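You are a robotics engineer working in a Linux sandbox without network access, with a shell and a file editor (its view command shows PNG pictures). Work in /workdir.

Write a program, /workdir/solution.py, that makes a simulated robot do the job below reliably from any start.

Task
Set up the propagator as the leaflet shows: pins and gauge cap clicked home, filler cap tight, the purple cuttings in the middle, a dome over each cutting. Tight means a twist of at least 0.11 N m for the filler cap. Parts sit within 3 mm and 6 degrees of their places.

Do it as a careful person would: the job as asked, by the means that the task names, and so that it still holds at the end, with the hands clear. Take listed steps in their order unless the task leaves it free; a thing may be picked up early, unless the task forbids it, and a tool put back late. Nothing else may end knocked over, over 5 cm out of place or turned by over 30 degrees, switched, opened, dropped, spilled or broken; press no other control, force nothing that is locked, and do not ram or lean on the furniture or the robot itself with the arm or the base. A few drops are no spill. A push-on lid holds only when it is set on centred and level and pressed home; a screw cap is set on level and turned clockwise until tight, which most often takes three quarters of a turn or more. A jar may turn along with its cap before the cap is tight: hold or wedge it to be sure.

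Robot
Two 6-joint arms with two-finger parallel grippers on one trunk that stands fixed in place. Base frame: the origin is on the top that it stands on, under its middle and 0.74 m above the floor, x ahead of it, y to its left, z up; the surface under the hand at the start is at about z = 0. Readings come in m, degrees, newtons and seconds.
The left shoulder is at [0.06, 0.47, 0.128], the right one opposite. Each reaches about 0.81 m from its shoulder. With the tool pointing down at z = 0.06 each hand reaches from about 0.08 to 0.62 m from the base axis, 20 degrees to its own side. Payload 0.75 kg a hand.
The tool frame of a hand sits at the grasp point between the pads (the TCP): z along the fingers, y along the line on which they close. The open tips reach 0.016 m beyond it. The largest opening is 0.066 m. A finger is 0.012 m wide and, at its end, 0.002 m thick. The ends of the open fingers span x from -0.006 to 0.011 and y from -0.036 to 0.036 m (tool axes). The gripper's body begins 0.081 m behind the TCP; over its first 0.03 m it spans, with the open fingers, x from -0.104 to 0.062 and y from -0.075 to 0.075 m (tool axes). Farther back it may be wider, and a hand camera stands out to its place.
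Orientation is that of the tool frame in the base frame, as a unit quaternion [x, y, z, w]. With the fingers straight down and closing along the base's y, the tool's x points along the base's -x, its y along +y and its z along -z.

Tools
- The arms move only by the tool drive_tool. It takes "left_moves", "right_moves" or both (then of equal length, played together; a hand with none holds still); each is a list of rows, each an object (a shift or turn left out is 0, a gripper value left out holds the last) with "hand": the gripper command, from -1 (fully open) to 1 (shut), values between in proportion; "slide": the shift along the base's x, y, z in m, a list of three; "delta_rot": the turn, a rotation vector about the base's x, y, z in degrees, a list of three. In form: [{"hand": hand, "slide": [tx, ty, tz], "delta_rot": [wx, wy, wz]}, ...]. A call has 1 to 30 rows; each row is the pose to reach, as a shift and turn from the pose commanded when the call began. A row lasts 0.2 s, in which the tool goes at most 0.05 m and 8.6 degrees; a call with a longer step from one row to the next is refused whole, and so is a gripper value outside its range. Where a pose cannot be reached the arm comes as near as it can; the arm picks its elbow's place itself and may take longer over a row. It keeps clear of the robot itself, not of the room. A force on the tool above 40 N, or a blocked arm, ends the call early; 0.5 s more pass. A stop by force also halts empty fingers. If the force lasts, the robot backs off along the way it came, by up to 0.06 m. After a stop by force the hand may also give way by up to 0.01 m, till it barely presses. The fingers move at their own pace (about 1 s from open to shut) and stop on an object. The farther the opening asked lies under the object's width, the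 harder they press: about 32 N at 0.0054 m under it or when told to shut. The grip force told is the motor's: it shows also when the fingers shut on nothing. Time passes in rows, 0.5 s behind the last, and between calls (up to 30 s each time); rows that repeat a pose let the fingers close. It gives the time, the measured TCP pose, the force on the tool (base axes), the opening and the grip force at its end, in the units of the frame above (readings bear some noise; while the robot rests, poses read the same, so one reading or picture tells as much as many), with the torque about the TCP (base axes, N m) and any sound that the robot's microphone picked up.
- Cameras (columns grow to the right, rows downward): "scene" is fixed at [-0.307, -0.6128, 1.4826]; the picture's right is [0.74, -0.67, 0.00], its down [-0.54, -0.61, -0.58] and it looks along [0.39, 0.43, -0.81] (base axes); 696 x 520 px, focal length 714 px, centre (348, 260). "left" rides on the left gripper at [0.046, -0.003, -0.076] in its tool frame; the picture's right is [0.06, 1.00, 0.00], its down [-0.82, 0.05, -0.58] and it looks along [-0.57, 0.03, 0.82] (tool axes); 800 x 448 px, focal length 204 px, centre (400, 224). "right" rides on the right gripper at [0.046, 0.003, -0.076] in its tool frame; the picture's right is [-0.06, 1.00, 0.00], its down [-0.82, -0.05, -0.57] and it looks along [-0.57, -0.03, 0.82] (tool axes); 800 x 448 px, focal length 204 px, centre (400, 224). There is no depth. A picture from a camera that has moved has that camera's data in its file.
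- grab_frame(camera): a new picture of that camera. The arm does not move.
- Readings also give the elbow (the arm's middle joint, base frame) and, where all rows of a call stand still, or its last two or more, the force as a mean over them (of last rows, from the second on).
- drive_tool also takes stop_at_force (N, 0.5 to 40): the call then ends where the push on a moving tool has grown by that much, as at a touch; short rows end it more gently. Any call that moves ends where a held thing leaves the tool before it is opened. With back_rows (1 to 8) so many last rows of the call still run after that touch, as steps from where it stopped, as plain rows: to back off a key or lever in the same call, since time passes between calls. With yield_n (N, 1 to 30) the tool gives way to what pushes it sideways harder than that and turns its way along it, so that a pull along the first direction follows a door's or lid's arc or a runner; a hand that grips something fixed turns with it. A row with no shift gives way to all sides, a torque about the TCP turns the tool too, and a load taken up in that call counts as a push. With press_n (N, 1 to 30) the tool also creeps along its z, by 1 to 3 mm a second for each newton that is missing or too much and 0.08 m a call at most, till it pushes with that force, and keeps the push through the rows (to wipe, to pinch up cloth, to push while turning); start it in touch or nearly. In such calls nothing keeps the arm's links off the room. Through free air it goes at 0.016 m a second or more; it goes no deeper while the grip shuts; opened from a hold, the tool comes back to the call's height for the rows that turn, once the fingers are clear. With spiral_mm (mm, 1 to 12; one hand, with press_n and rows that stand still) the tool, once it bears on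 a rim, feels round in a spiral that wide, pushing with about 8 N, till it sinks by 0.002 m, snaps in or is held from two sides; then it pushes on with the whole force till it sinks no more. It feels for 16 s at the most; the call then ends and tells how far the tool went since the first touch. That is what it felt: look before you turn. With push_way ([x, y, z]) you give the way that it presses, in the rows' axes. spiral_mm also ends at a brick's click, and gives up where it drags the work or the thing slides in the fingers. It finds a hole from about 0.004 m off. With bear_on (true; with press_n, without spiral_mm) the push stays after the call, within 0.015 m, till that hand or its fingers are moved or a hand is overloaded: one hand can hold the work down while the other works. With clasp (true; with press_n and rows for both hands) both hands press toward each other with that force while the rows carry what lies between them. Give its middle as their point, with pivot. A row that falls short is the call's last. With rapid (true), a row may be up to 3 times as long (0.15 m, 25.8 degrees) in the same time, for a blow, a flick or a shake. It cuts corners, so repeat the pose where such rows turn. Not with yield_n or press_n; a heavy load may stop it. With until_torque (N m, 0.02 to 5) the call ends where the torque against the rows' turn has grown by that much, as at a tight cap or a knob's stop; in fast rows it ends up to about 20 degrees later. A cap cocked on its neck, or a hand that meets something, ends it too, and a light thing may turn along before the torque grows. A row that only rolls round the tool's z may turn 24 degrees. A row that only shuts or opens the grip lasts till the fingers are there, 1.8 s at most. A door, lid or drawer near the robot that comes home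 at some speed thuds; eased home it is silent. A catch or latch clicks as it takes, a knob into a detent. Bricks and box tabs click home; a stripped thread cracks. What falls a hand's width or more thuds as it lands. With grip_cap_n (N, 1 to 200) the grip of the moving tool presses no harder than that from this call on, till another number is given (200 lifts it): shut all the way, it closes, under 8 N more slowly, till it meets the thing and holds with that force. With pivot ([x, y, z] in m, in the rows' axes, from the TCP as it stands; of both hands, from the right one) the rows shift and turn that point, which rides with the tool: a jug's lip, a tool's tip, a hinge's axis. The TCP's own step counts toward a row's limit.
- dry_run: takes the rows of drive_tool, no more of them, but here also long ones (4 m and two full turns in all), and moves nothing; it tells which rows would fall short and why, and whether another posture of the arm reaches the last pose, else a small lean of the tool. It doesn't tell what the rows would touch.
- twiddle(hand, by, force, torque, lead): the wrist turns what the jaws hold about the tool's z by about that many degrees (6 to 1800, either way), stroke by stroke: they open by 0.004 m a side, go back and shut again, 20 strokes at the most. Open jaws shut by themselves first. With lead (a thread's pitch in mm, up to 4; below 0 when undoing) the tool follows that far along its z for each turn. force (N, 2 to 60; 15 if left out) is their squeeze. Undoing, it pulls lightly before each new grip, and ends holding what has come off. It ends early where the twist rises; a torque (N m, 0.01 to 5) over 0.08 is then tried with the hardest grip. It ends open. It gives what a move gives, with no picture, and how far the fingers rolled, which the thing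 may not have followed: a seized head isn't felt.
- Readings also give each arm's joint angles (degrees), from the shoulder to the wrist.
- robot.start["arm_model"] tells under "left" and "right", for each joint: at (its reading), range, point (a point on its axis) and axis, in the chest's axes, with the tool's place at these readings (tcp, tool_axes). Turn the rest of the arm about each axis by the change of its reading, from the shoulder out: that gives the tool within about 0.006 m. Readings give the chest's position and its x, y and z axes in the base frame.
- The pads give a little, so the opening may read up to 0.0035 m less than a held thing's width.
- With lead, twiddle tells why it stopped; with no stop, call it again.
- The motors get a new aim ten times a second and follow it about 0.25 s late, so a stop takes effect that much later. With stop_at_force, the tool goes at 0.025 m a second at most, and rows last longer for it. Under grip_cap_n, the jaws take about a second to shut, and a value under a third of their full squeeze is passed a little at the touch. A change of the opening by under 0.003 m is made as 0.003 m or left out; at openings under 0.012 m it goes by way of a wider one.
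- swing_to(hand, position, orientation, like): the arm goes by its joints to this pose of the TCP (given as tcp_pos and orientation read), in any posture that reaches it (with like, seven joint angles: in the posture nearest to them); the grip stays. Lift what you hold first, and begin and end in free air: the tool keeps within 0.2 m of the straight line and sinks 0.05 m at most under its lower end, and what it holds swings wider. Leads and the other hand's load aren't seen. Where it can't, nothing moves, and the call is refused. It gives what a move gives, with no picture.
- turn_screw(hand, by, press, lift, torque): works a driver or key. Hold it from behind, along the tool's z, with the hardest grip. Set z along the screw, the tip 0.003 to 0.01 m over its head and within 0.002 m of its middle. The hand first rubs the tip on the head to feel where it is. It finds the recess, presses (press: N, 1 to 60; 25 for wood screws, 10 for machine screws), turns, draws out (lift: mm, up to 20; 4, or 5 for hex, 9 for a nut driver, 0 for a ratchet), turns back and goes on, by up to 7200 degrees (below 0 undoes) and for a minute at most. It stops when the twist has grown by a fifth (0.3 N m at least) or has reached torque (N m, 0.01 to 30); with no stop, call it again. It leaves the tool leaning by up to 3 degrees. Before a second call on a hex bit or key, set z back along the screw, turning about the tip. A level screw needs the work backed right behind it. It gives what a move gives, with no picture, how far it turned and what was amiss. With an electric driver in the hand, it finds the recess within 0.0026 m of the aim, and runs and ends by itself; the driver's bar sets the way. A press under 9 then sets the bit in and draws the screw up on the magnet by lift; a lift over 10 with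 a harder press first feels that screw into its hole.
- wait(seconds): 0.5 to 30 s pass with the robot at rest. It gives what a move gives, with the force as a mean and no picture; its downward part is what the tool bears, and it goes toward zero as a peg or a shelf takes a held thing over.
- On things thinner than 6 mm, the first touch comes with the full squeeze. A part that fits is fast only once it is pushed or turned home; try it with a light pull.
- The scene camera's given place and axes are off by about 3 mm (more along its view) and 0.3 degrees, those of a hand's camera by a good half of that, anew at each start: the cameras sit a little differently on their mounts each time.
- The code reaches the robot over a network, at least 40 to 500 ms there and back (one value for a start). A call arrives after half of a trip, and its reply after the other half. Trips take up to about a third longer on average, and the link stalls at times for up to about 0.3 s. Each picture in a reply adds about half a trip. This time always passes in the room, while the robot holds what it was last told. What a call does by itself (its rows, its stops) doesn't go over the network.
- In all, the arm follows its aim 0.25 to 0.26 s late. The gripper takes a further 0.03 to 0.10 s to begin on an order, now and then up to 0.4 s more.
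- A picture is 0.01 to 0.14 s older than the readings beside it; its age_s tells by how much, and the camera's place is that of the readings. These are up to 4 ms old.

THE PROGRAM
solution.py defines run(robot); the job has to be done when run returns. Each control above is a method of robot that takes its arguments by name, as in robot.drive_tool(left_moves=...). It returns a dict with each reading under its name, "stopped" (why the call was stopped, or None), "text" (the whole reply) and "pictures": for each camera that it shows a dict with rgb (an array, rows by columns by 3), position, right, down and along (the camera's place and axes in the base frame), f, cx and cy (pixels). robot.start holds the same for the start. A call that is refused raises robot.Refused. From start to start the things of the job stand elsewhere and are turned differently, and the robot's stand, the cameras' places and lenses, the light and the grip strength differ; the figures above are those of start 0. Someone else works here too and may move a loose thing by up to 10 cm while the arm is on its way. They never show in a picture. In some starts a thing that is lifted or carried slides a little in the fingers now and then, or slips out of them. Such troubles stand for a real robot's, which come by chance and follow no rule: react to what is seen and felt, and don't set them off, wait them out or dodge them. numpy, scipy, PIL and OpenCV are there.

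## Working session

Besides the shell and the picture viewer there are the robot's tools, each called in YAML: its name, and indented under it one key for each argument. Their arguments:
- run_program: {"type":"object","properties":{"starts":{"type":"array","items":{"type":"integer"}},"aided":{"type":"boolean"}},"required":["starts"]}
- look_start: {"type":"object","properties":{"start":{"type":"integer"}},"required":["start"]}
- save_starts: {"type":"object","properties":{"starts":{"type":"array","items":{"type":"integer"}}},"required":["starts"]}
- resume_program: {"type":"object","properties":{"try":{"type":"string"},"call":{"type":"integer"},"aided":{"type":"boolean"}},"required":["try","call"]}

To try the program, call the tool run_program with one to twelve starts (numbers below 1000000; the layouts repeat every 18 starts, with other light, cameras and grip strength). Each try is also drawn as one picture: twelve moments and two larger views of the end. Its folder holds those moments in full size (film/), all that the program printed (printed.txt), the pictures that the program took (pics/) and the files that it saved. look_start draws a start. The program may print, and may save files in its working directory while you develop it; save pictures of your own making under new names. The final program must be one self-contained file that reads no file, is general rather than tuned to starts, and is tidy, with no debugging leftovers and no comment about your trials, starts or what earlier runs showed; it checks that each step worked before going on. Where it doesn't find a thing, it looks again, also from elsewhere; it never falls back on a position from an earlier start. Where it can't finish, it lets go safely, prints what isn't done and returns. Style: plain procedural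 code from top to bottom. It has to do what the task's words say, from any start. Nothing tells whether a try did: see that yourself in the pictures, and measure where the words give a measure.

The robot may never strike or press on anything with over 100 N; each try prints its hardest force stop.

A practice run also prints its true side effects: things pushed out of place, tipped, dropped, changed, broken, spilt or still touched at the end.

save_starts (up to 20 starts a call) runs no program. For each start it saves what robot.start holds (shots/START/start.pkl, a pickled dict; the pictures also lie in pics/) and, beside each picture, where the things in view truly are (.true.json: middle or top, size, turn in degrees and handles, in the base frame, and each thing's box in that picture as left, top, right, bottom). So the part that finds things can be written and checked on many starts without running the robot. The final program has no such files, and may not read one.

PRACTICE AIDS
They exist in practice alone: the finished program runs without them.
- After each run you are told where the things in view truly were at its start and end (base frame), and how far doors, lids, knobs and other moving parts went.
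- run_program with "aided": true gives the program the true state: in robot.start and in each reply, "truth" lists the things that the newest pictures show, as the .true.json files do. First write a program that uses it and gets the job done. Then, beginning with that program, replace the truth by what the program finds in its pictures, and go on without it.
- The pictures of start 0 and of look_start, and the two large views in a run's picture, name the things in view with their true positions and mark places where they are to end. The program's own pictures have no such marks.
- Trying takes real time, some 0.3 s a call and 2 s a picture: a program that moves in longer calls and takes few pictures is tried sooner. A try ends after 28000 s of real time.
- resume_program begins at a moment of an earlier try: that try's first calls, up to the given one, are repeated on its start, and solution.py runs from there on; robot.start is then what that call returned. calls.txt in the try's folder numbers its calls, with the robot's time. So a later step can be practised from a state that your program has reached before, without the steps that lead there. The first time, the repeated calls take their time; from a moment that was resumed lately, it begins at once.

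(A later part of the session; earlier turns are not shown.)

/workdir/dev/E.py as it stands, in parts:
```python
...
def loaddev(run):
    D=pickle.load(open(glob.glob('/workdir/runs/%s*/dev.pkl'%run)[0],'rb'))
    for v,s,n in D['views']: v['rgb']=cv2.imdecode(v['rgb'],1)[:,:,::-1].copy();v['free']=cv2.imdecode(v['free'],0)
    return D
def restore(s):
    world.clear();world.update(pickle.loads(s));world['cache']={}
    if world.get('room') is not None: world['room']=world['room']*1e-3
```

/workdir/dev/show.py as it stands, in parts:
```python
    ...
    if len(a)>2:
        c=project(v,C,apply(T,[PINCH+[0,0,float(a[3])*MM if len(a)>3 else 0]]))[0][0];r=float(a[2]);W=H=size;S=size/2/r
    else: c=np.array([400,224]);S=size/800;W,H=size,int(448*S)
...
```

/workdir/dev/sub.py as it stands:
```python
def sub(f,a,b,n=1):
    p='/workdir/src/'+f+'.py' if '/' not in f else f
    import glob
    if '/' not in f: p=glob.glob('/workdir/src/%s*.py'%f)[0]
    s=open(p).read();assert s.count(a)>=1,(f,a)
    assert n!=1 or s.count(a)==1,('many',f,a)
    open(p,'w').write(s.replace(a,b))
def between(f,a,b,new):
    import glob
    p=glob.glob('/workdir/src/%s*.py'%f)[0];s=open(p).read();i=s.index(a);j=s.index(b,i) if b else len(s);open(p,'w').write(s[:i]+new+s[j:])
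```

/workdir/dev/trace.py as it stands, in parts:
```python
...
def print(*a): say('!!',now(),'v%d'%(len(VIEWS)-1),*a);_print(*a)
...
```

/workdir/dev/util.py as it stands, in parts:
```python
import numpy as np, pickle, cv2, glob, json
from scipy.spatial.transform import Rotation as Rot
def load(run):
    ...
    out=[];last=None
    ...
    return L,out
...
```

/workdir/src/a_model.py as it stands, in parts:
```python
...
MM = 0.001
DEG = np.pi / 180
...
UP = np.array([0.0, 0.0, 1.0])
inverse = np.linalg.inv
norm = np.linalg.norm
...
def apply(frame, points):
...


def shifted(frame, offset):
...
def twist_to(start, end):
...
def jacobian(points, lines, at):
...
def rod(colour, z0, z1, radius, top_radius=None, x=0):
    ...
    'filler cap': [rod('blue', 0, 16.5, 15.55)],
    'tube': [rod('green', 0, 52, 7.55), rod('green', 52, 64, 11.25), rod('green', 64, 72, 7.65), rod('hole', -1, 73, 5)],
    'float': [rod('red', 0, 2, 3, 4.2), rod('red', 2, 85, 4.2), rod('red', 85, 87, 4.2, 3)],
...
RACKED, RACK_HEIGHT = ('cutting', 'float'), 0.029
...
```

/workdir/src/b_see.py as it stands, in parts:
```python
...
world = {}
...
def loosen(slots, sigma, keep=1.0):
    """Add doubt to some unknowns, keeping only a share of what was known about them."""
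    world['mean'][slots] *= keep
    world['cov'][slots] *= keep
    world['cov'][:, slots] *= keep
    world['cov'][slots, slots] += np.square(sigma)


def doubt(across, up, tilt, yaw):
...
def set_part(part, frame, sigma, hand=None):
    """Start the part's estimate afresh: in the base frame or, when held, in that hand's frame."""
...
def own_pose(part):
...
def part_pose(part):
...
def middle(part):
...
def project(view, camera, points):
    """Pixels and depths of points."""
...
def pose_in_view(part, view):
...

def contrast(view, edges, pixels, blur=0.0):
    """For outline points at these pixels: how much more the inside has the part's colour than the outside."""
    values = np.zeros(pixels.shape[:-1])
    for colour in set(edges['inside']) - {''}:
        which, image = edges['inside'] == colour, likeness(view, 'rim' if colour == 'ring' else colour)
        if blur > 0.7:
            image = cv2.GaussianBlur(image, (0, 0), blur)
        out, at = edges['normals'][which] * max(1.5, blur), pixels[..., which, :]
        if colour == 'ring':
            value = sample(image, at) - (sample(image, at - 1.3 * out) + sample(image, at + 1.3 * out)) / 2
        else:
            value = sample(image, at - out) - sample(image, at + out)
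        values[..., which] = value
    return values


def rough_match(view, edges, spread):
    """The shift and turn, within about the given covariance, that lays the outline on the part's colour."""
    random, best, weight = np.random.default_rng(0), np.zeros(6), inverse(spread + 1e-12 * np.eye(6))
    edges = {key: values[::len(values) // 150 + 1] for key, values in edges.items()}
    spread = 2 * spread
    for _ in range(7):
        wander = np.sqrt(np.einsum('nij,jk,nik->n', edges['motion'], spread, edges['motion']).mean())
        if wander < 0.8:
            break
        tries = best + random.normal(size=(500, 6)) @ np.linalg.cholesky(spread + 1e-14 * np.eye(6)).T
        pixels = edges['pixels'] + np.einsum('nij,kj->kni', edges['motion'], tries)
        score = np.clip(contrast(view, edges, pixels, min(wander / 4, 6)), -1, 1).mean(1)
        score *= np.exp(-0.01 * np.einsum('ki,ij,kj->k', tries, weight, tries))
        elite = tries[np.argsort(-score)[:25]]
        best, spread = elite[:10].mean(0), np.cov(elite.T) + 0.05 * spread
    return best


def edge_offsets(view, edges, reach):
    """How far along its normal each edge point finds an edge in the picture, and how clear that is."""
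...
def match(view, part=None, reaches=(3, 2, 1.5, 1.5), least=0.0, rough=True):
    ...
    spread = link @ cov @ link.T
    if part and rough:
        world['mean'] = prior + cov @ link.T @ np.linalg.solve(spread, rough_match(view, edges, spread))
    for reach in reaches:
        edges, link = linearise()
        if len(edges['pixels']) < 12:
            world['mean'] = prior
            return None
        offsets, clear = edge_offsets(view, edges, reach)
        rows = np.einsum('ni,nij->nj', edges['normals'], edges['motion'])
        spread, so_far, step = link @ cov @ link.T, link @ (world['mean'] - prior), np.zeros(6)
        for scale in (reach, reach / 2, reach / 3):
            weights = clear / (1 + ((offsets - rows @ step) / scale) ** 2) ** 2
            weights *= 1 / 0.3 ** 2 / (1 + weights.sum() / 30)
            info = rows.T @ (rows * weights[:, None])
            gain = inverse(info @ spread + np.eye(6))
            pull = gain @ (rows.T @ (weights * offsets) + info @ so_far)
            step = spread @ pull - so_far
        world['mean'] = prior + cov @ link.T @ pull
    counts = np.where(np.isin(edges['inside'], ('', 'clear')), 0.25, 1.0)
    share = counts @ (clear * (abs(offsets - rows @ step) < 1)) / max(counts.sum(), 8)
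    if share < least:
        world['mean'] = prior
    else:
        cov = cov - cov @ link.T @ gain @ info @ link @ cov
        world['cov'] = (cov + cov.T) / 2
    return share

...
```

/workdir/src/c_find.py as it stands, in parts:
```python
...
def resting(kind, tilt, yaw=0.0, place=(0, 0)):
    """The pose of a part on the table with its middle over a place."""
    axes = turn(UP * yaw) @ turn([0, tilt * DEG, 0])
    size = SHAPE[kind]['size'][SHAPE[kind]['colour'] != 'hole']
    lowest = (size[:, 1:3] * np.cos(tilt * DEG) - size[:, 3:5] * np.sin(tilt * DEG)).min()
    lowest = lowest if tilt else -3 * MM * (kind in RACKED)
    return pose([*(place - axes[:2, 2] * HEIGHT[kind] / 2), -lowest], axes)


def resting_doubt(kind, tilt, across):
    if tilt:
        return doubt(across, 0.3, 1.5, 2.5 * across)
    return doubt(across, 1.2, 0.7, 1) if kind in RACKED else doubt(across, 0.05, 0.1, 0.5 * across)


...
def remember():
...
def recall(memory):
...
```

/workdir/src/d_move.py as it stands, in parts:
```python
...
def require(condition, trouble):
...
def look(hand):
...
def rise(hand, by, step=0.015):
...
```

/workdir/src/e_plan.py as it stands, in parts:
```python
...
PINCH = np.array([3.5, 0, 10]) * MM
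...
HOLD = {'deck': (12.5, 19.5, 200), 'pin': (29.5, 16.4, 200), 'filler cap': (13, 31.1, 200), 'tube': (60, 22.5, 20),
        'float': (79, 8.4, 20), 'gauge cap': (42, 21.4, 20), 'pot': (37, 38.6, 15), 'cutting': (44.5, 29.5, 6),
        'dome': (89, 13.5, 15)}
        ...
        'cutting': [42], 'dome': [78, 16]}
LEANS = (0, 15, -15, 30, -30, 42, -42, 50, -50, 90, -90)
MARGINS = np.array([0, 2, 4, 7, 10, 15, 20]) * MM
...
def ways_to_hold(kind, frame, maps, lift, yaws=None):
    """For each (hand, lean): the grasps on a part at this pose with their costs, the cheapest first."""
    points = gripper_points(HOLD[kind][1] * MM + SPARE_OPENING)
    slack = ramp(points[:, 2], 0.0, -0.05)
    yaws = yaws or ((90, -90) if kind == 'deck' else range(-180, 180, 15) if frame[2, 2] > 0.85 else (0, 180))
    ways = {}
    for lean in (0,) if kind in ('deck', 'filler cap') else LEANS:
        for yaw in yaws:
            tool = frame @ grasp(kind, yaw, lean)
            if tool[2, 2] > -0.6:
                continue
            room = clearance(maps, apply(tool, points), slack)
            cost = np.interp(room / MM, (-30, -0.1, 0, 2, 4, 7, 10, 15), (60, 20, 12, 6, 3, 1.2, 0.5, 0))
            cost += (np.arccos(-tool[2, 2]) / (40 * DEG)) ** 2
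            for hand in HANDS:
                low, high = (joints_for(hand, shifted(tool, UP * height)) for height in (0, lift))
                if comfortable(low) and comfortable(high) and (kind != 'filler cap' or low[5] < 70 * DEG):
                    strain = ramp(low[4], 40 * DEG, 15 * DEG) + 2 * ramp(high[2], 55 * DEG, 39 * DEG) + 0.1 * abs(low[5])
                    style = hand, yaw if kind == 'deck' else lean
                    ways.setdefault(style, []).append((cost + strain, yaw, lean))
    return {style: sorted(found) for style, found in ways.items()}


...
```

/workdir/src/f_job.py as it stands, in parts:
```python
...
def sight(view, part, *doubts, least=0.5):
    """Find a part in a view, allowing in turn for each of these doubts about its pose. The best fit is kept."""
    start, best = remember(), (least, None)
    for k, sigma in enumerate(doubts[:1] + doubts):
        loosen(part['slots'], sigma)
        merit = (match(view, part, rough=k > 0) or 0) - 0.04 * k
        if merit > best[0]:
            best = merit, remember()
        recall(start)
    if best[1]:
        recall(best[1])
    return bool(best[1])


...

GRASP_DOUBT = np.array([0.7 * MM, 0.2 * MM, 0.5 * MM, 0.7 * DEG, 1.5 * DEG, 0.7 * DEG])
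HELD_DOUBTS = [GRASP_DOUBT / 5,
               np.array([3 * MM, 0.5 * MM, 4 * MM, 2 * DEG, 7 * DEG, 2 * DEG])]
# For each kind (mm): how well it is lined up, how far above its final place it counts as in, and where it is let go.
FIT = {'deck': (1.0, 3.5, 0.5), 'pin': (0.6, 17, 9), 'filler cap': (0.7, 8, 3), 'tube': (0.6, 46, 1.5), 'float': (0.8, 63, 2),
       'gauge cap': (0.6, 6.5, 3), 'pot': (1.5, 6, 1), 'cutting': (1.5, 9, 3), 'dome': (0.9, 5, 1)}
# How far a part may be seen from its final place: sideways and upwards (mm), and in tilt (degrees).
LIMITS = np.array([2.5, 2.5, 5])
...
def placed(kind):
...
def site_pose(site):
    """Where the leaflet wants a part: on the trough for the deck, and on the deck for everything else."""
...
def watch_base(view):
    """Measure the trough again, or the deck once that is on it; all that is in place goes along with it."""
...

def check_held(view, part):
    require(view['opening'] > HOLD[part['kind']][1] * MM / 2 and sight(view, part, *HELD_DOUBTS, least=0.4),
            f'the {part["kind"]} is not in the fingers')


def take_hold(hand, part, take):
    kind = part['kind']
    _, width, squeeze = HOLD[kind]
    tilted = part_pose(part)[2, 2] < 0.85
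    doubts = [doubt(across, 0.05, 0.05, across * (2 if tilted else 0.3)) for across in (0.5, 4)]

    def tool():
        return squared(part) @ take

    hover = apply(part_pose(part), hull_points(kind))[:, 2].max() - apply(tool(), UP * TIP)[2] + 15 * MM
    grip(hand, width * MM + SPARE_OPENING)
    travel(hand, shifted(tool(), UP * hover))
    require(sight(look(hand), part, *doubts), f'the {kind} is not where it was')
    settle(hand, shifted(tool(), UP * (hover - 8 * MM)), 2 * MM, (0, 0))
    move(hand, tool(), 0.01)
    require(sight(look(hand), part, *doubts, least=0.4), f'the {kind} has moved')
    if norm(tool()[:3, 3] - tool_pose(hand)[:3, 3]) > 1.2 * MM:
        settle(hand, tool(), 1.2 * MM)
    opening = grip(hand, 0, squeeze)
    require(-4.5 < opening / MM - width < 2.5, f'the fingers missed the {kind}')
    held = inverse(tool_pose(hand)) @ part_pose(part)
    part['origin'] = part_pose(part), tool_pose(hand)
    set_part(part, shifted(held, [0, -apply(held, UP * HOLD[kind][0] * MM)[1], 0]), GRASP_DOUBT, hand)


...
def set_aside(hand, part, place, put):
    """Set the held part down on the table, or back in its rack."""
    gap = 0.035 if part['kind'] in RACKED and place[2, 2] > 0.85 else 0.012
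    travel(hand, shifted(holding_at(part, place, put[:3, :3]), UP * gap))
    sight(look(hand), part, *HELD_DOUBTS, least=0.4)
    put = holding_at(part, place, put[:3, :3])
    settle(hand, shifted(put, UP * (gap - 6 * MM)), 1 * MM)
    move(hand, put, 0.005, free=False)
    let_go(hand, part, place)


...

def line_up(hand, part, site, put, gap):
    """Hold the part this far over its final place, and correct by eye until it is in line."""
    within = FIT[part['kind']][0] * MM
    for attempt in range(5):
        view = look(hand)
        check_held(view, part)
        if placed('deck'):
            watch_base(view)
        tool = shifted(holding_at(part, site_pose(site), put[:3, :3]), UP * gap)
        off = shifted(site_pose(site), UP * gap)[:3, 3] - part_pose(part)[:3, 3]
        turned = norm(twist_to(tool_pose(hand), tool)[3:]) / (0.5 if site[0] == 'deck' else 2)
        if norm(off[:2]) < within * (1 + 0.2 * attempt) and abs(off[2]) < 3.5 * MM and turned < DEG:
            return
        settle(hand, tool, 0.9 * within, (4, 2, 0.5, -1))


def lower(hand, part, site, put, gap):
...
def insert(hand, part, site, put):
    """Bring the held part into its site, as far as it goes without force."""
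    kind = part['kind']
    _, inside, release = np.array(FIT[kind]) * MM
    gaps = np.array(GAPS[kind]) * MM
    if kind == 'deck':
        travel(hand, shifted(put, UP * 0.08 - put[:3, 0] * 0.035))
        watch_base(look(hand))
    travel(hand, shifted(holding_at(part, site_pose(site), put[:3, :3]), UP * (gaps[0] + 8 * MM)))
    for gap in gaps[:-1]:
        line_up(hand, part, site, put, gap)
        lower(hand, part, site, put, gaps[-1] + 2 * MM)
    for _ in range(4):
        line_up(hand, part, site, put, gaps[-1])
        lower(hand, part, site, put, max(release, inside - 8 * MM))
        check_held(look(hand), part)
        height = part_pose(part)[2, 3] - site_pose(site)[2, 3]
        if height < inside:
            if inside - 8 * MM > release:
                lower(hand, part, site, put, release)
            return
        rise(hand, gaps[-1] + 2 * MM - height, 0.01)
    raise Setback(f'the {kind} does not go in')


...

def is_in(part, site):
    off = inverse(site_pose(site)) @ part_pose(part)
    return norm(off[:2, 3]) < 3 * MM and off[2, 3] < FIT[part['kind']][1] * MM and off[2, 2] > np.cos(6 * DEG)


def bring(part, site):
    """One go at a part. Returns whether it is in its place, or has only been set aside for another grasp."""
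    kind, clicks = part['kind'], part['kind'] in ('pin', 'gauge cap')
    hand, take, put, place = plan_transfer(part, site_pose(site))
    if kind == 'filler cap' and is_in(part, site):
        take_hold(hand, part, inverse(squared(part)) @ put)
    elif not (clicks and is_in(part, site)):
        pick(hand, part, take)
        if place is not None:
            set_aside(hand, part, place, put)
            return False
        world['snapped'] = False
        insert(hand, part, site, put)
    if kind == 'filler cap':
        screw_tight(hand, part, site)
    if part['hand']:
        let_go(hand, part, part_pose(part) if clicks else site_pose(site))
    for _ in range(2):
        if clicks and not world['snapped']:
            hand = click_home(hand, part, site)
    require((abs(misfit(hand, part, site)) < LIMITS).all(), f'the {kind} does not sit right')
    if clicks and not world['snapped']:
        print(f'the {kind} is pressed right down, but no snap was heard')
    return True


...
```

View /workdir/v/a.png

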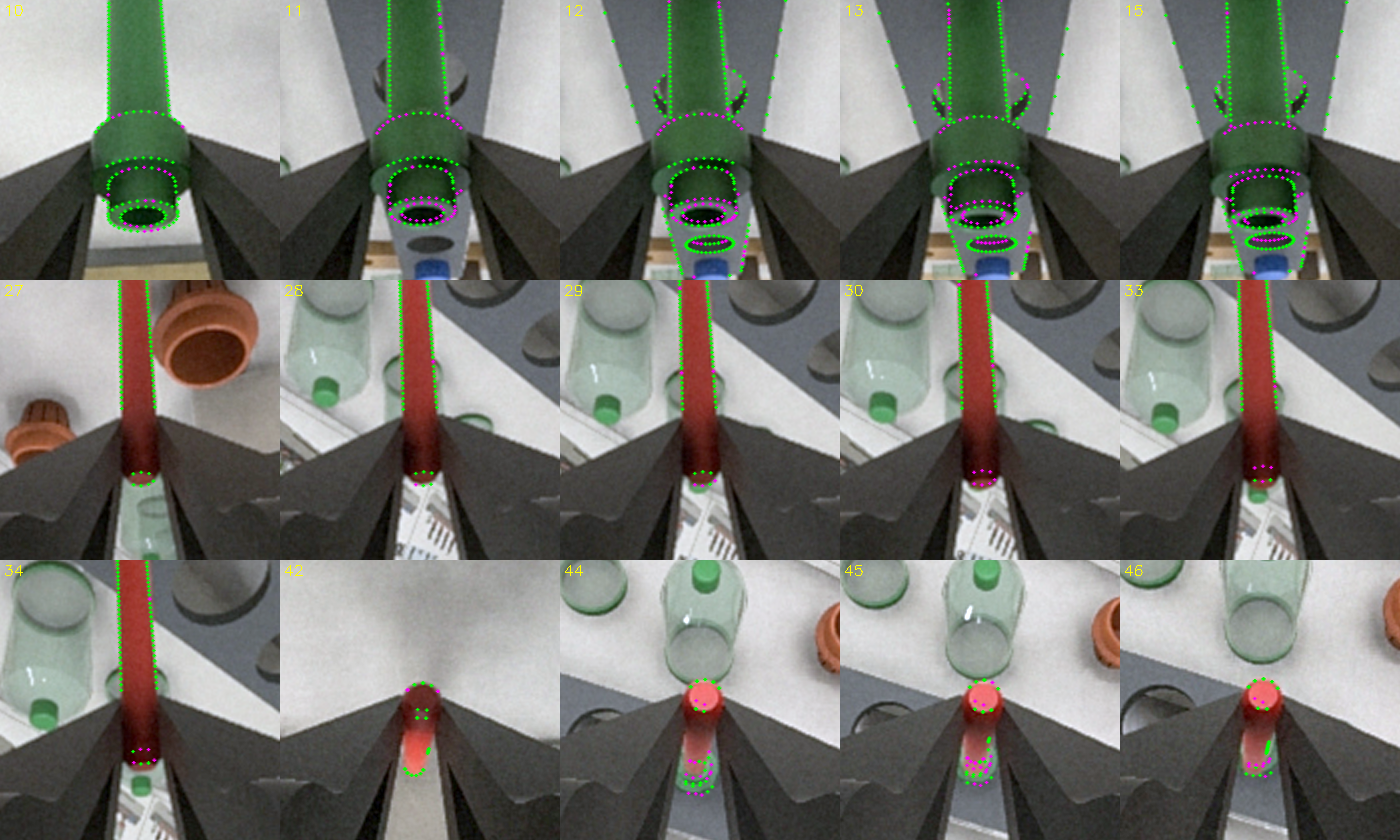

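```bash
cd /workdir/dev && export OPENBLAS_NUM_THREADS=1 && python - <<'E'
s=open('show.py').read()
s=s.replace("c=project(v,C,apply(T,[PINCH+[0,0,float(a[3])*MM if len(a)>3 else 0]]))[0][0]","c=project(v,C,apply(pose_in_view(([p for p in ps if p['hand']] or [min([p for p in ps if p['kind']==kinds[0]],key=lambda p:norm(middle(p)-T[:3,3]))])[0],v),[[0,0,float(a[3][1:] or 0)*MM]]) if len(a)>3 and a[3][0]=='f' else apply(T,[PINCH+[0,0,float(a[3])*MM if len(a)>3 else 0]]))[0][0]")
open('show.py','w').write(s)
E
python show.py 021 6 230 10:tube:35:f 11:tube,deck:35:f 12:tube,deck:35:f 13:tube,deck:35:f 16:tube,deck:35:f 22:tube,deck:35:f 26:float:70:f50 27:float:35:f 28:float,tube:35:f 29:float,tube:35:f 30:float,tube:35:f 33:float,tube:35:f 34:float,tube:35:f 24:tube,deck:50:f60 25:float:70:f50 41:float:70:f40 45:float,tube:35:f 46:float,tube:35:f
```

```text
(no output)
```

View /workdir/v/a.png

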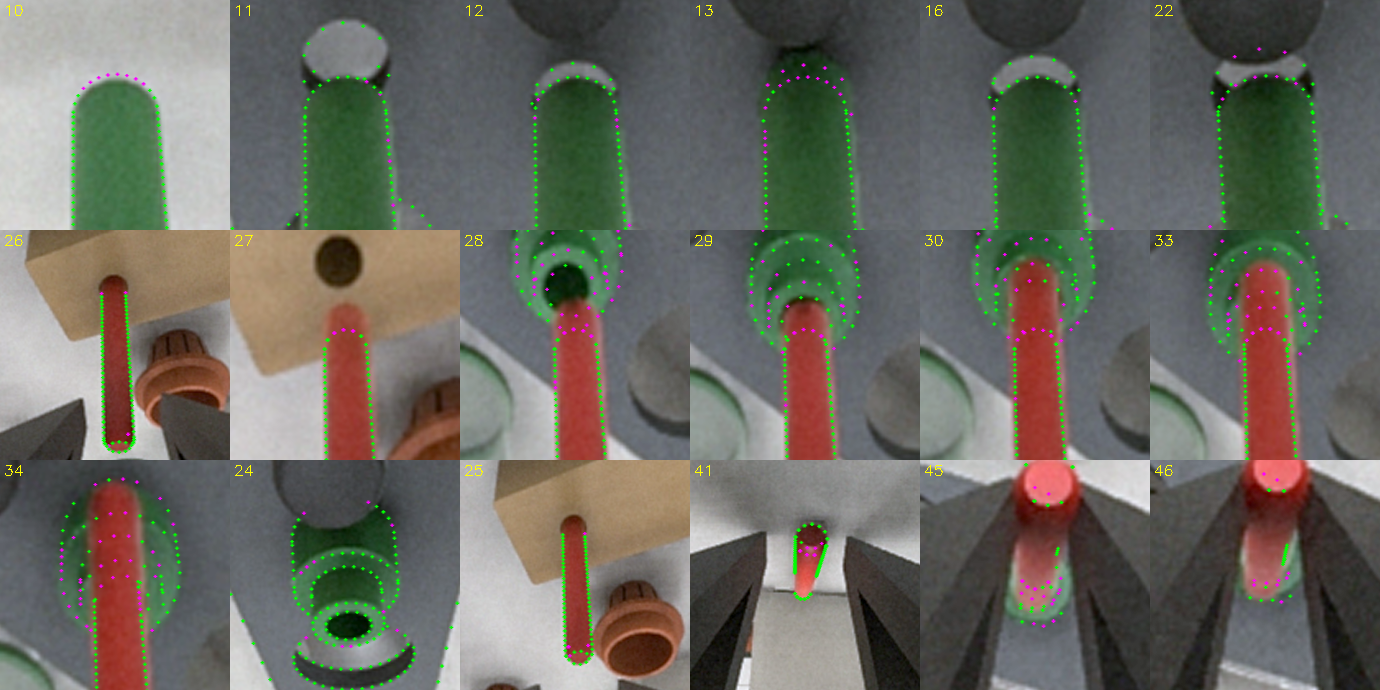

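```bash
cd /workdir/dev && export OPENBLAS_NUM_THREADS=1 && python show.py 021 4 340 8:tube:22:f3 9:tube:26:f3 8:tube:42:f62 9:tube:52:f62 40:float:70:f43 36:float:40:f43 25:float:20:f85 24:tube,deck:35:f62; python - <<'E'
import json,glob
seen=set()
for f in glob.glob('/workdir/shots/0/pics/*.true.json'):
    d=json.load(open(f))
    for t in (d if isinstance(d,list) else d.get('things',[])):
        if t['name'] not in seen: seen.add(t['name']);print({k:v for k,v in t.items() if k in('name','size','foot_top_z')})
E
```

```text
{'name': 'propagator trough', 'size': [0.356, 0.062, 0.06], 'foot_top_z': [0.0, 0.06]}
{'name': 'propagator deck', 'size': [0.356, 0.058, 0.026], 'foot_top_z': [0.0, 0.027]}
{'name': 'wick pot', 'size': [0.049, 0.049, 0.04], 'foot_top_z': [0.0, 0.04]}
{'name': 'green cutting', 'size': [0.031, 0.031, 0.099], 'foot_top_z': [0.005, 0.104]}
{'name': 'plant dome', 'size': [0.048, 0.048, 0.092], 'foot_top_z': [0.0, 0.092]}
{'name': 'purple cutting', 'size': [0.031, 0.031, 0.099], 'foot_top_z': [0.0, 0.099]}
{'name': 'gauge tube', 'size': [0.023, 0.022, 0.072], 'foot_top_z': [0.0, 0.072]}
{'name': 'gauge float', 'size': [0.009, 0.009, 0.087], 'foot_top_z': [0.004, 0.091]}
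```

View /workdir/v/a.png

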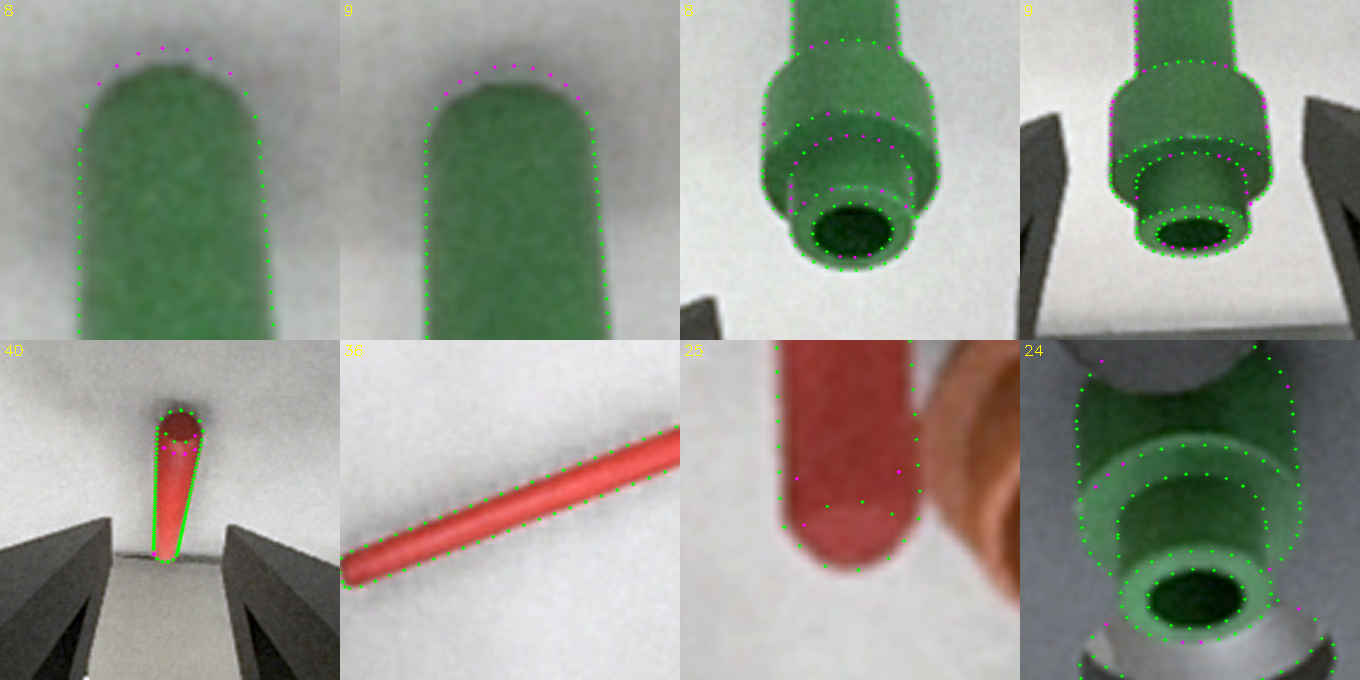

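```bash
cd /workdir/dev && export OPENBLAS_NUM_THREADS=1 && python - <<'E'
from sub import *
sub('a_',"""'tube': [rod('green', 0, 52, 7.55), rod('green', 52, 64, 11.25), rod('green', 64, 72, 7.65), rod('hole', -1, 73, 5)],""",
"""'tube': [rod('green', 0, 1.5, 6.2, 7.55), rod('green', 1.5, 52, 7.55), rod('green', 52, 64, 11.25),
             rod('green', 64, 72, 7.65), rod('hole', 2, 73, 5)],""")
sub('b_','''    """Add doubt to some unknowns, keeping only a share of what was known about them."""''','''    """Add doubt to some unknowns (a value for each, or a column for each way in which they may be off together),
    keeping only a share of what was known about them."""
    ways = np.diag(sigma) if np.ndim(sigma) == 1 else sigma''')
sub('b_',"    world['cov'][slots, slots] += np.square(sigma)\n","    world['cov'][np.ix_(slots, slots)] += ways @ ways.T\n")
sub('b_',"""def contrast(view""",'''def importance(edges):
    """Weights that let the few edge points at the ends of a slim part count like the many along its sides."""
    if 'grey' in edges['inside'] or 'white' in edges['inside']:
        weights = np.ones(len(edges['inside']))
    else:
        weights = np.exp(6 * (edges['normals'] @ edges['normals'].T - 1)).sum(1) ** -0.8
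    return weights / weights.mean()


def contrast(view''')
sub('b_',"    spread = 2 * spread\n","    spread, counts = 2 * spread, importance(edges)\n")
sub('b_',"min(wander / 4, 6)), -1, 1).mean(1)","min(wander / 4, 6)), -1, 1) @ counts")
sub('b_',"            weights = clear / (1 +","            weights = counts * clear / (1 +")
sub('b_',"        offsets, clear = edge_offsets(view, edges, reach)\n        rows =","        (offsets, clear), counts = edge_offsets(view, edges, reach), importance(edges)\n        rows =")
sub('b_',"    counts = np.where(np.isin(edges['inside'], ('', 'clear')), 0.25, 1.0)","    counts *= np.where(np.isin(edges['inside'], ('', 'clear')), 0.25, 1.0)")
sub('c_',"lowest = lowest if tilt else -3 * MM * (kind in RACKED)","lowest = lowest if tilt else -3.5 * MM * (kind in RACKED)")
sub('c_',"doubt(across, 1.2, 0.7, 1) if kind in RACKED","doubt(across, 1.5 if kind == 'cutting' else 0.5, 1.2, 1) if kind in RACKED")
between('f_',"GRASP_DOUBT = ","# For each kind (mm)","")
sub('f_','''def check_held(view, part):
    require(view['opening'] > HOLD[part['kind']][1] * MM / 2 and sight(view, part, *HELD_DOUBTS, least=0.4),
            f'the {part["kind"]} is not in the fingers')
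''','''def grip_doubt(part, across, along, pivot):
    """How a held part may be off: across the pads and along its own axis (mm), and pivoted between them (degrees)."""
    held = own_pose(part)
    turns = jacobian(apply(held, UP * HOLD[part['kind']][0] * MM), np.eye(3), held[:3, 3])
    shifts = np.column_stack([np.diag([across, across / 3, across]), held[:3, 2] * along]) * MM
    return np.hstack([np.vstack([shifts, 0 * shifts]), turns * [across * 0.7, pivot, across * 0.7] * DEG])


def sight_held(view, part):
    doubts = [grip_doubt(part, *sizes) for sizes in ((0.1, 0.1, 0.2), (0.7, 3, 6), (2, 6, 18))]
    return view['opening'] > HOLD[part['kind']][1] * MM / 2 and sight(view, part, *doubts, least=0.35)


def check_held(view, part):
    require(sight_held(view, part), f'the {part["kind"]} is not in the fingers')
''')
sub('f_',"""    set_part(part, shifted(held, [0, -apply(held, UP * HOLD[kind][0] * MM)[1], 0]), GRASP_DOUBT, hand)
""","""    set_part(part, shifted(held, [0, -apply(held, UP * HOLD[kind][0] * MM)[1], 0]), np.zeros(6), hand)
    loosen(part['slots'], grip_doubt(part, 0.6, 0.3, 2))
""")
sub('f_',"    sight(look(hand), part, *HELD_DOUBTS, least=0.4)\n","    sight_held(look(hand), part)\n")
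sub('f_',"""        merit = (match(view, part, rough=k > 0) or 0) - 0.04 * k
        if merit > best[0]:
            best = merit, remember()
        recall(start)
""","""        merit = (match(view, part, rough=k > 0) or 0) - 0.05 * k
        if merit > best[0]:
            best = merit, remember()
        recall(start)
        if best[0] > 0.9 - 0.05 * k:
            break
""")
sub('f_',"""        lower(hand, part, site, put, max(release, inside - 8 * MM))
        check_held(look(hand), part)
        height = part_pose(part)[2, 3] - site_pose(site)[2, 3]
        if height < inside:
            if inside - 8 * MM > release:
                lower(hand, part, site, put, release)
            return
        rise(hand, gaps[-1] + 2 * MM - height, 0.01)
""","""        lower(hand, part, site, put, max(release, inside - 5 * MM))
        watch_both(hand, part)
        if is_in(part, site):
            if inside - 5 * MM > release:
                lower(hand, part, site, put, release)
            return
        rise(hand, site_pose(site)[2, 3] + gaps[-1] + 2 * MM - part_pose(part)[2, 3], 0.01)
""")
sub('f_',"""        view = look(hand)
        check_held(view, part)
        if placed('deck'):
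            watch_base(view)
""","""        watch_both(hand, part)
""")
between('f_',"def is_in(","def bring(","")
sub('f_',"def line_up(",'''def watch_both(hand, part):
    view = look(hand)
    check_held(view, part)
    if placed('deck'):
        watch_base(view)


def is_in(part, site):
    off = inverse(site_pose(site)) @ part_pose(part)
    return norm(off[:2, 3]) < 3.5 * MM and off[2, 3] < FIT[part['kind']][1] * MM and off[2, 2] > np.cos(8 * DEG)


def line_up(''')
between('f_',"FIT = {","# How far a part may","""FIT = {'deck': (1.0, 3.5, 0.5), 'pin': (0.6, 17.5, 9), 'filler cap': (0.7, 8, 3), 'tube': (0.6, 47, 1.5),
       'float': (0.8, 65, 2), 'gauge cap': (0.6, 6.5, 3), 'pot': (1.5, 6, 1), 'cutting': (1.5, 8, 3), 'dome': (0.9, 5.5, 1)}
""")
sub('e_',"""            cost += (np.arccos(-tool[2, 2]) / (40 * DEG)) ** 2
""","""            cost += (np.arccos(-tool[2, 2]) / (40 * DEG)) ** 2 + 1.5 * (kind in SLIM and -90 < lean < -20)
""")
sub('e_',"LEANS = (","# Slim parts are measured poorly by a camera that looks along them.\nSLIM = ('pin', 'tube', 'float', 'gauge cap')\nLEANS = (")
E
cat > t13.py <<'E'
from E import *
D=loaddev('021');V=D['views']
for seq in ((10,11,12,13,14,15,16),(27,28,29,30,31),(42,43,44,45)):
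    restore(V[seq[0]-1][1]);w0=pickle.loads(V[seq[0]][1]);ph=[p for p in w0['parts'] if p['hand']][0]
    p=[p for p in world['parts'] if p['slots'][0]==ph['slots'][0]][0];set_part(p,ph['frame'],np.zeros(6),ph['hand']);loosen(p['slots'],grip_doubt(p,.6,.3,2));f0=own_pose(p)
    ims=[]
    for n in seq:
        v=V[n][0];S=[];m0=match
        def match(*a,**k): s=m0(*a,**k);S.append(round(s or 0,2));return s
        sight_held(v,p);match=m0;f=own_pose(p);g=UP*HOLD[p['kind']][0]*MM
        print(n,S,'foot',(f[:3,3]-f0[:3,3])*1e3,'pinch',(apply(f,g)-apply(f0,g))*1e3,'rot',twist_to(f0,f)[3:]/DEG)
E
python t13.py
```

```text
10 [] foot [-0.71  0.14 -0.24] pinch [-0.32  0.03 -0.47] rot [-0.09 -0.43  0.06]
11 [] foot [-0.48  0.25 -0.21] pinch [-0.16 -0.03 -0.39] rot [-0.23 -0.35  0.14]
12 [] foot [-0.81  0.23 -0.26] pinch [-0.37  0.   -0.51] rot [-0.18 -0.48  0.12]
13 [] foot [ 3.05 -0.29 -3.31] pinch [-0.73 -0.36 -0.91] rot [0.06 4.28 0.22]
14 [] foot [ 2.64 -0.36 -3.49] pinch [-0.91 -0.38 -1.24] rot [0.1  4.02 0.19]
15 [] foot [ 2.6  -0.44 -3.25] pinch [-0.78 -0.37 -1.13] rot [0.18 3.81 0.15]
16 [] foot [ 2.76 -0.33 -3.29] pinch [-0.67 -0.36 -1.13] rot [0.1  3.88 0.2 ]
27 [] foot [-0.27 -0.22 -0.51] pinch [-0.56 -0.18 -0.34] rot [ 0.03  0.24 -0.01]
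28 [] foot [ 0.15  0.   -0.5 ] pinch [-0.42 -0.06 -0.17] rot [-0.05  0.48  0.  ]
29 [] foot [-0.23  0.05 -0.35] pinch [-0.47 -0.09 -0.21] rot [-0.1   0.2   0.03]
30 [] foot [ 6.41  0.03 -3.37] pinch [ 0.23 -0.2   0.59] rot [-0.1   5.33  0.15]
31 [] foot [ 6.13  0.07 -3.28] pinch [ 0.18 -0.17  0.52] rot [-0.11  5.12  0.15]
42 [] foot [-2.4   0.26  2.93] pinch [-1.57  0.11  3.67] rot [-0.09 -0.81 -0.06]
43 [] foot [3.56 1.2  4.8 ] pinch [0.1  0.21 1.91] rot [-0.53  3.27 -0.49]
44 [] foot [15.38  0.96 14.64] pinch [0.24 0.48 4.09] rot [-0.02 13.41 -0.58]
45 [] foot [12.79  0.85 14.69] pinch [-0.48  0.31  5.18] rot [ 0.04 11.86 -0.74]
```

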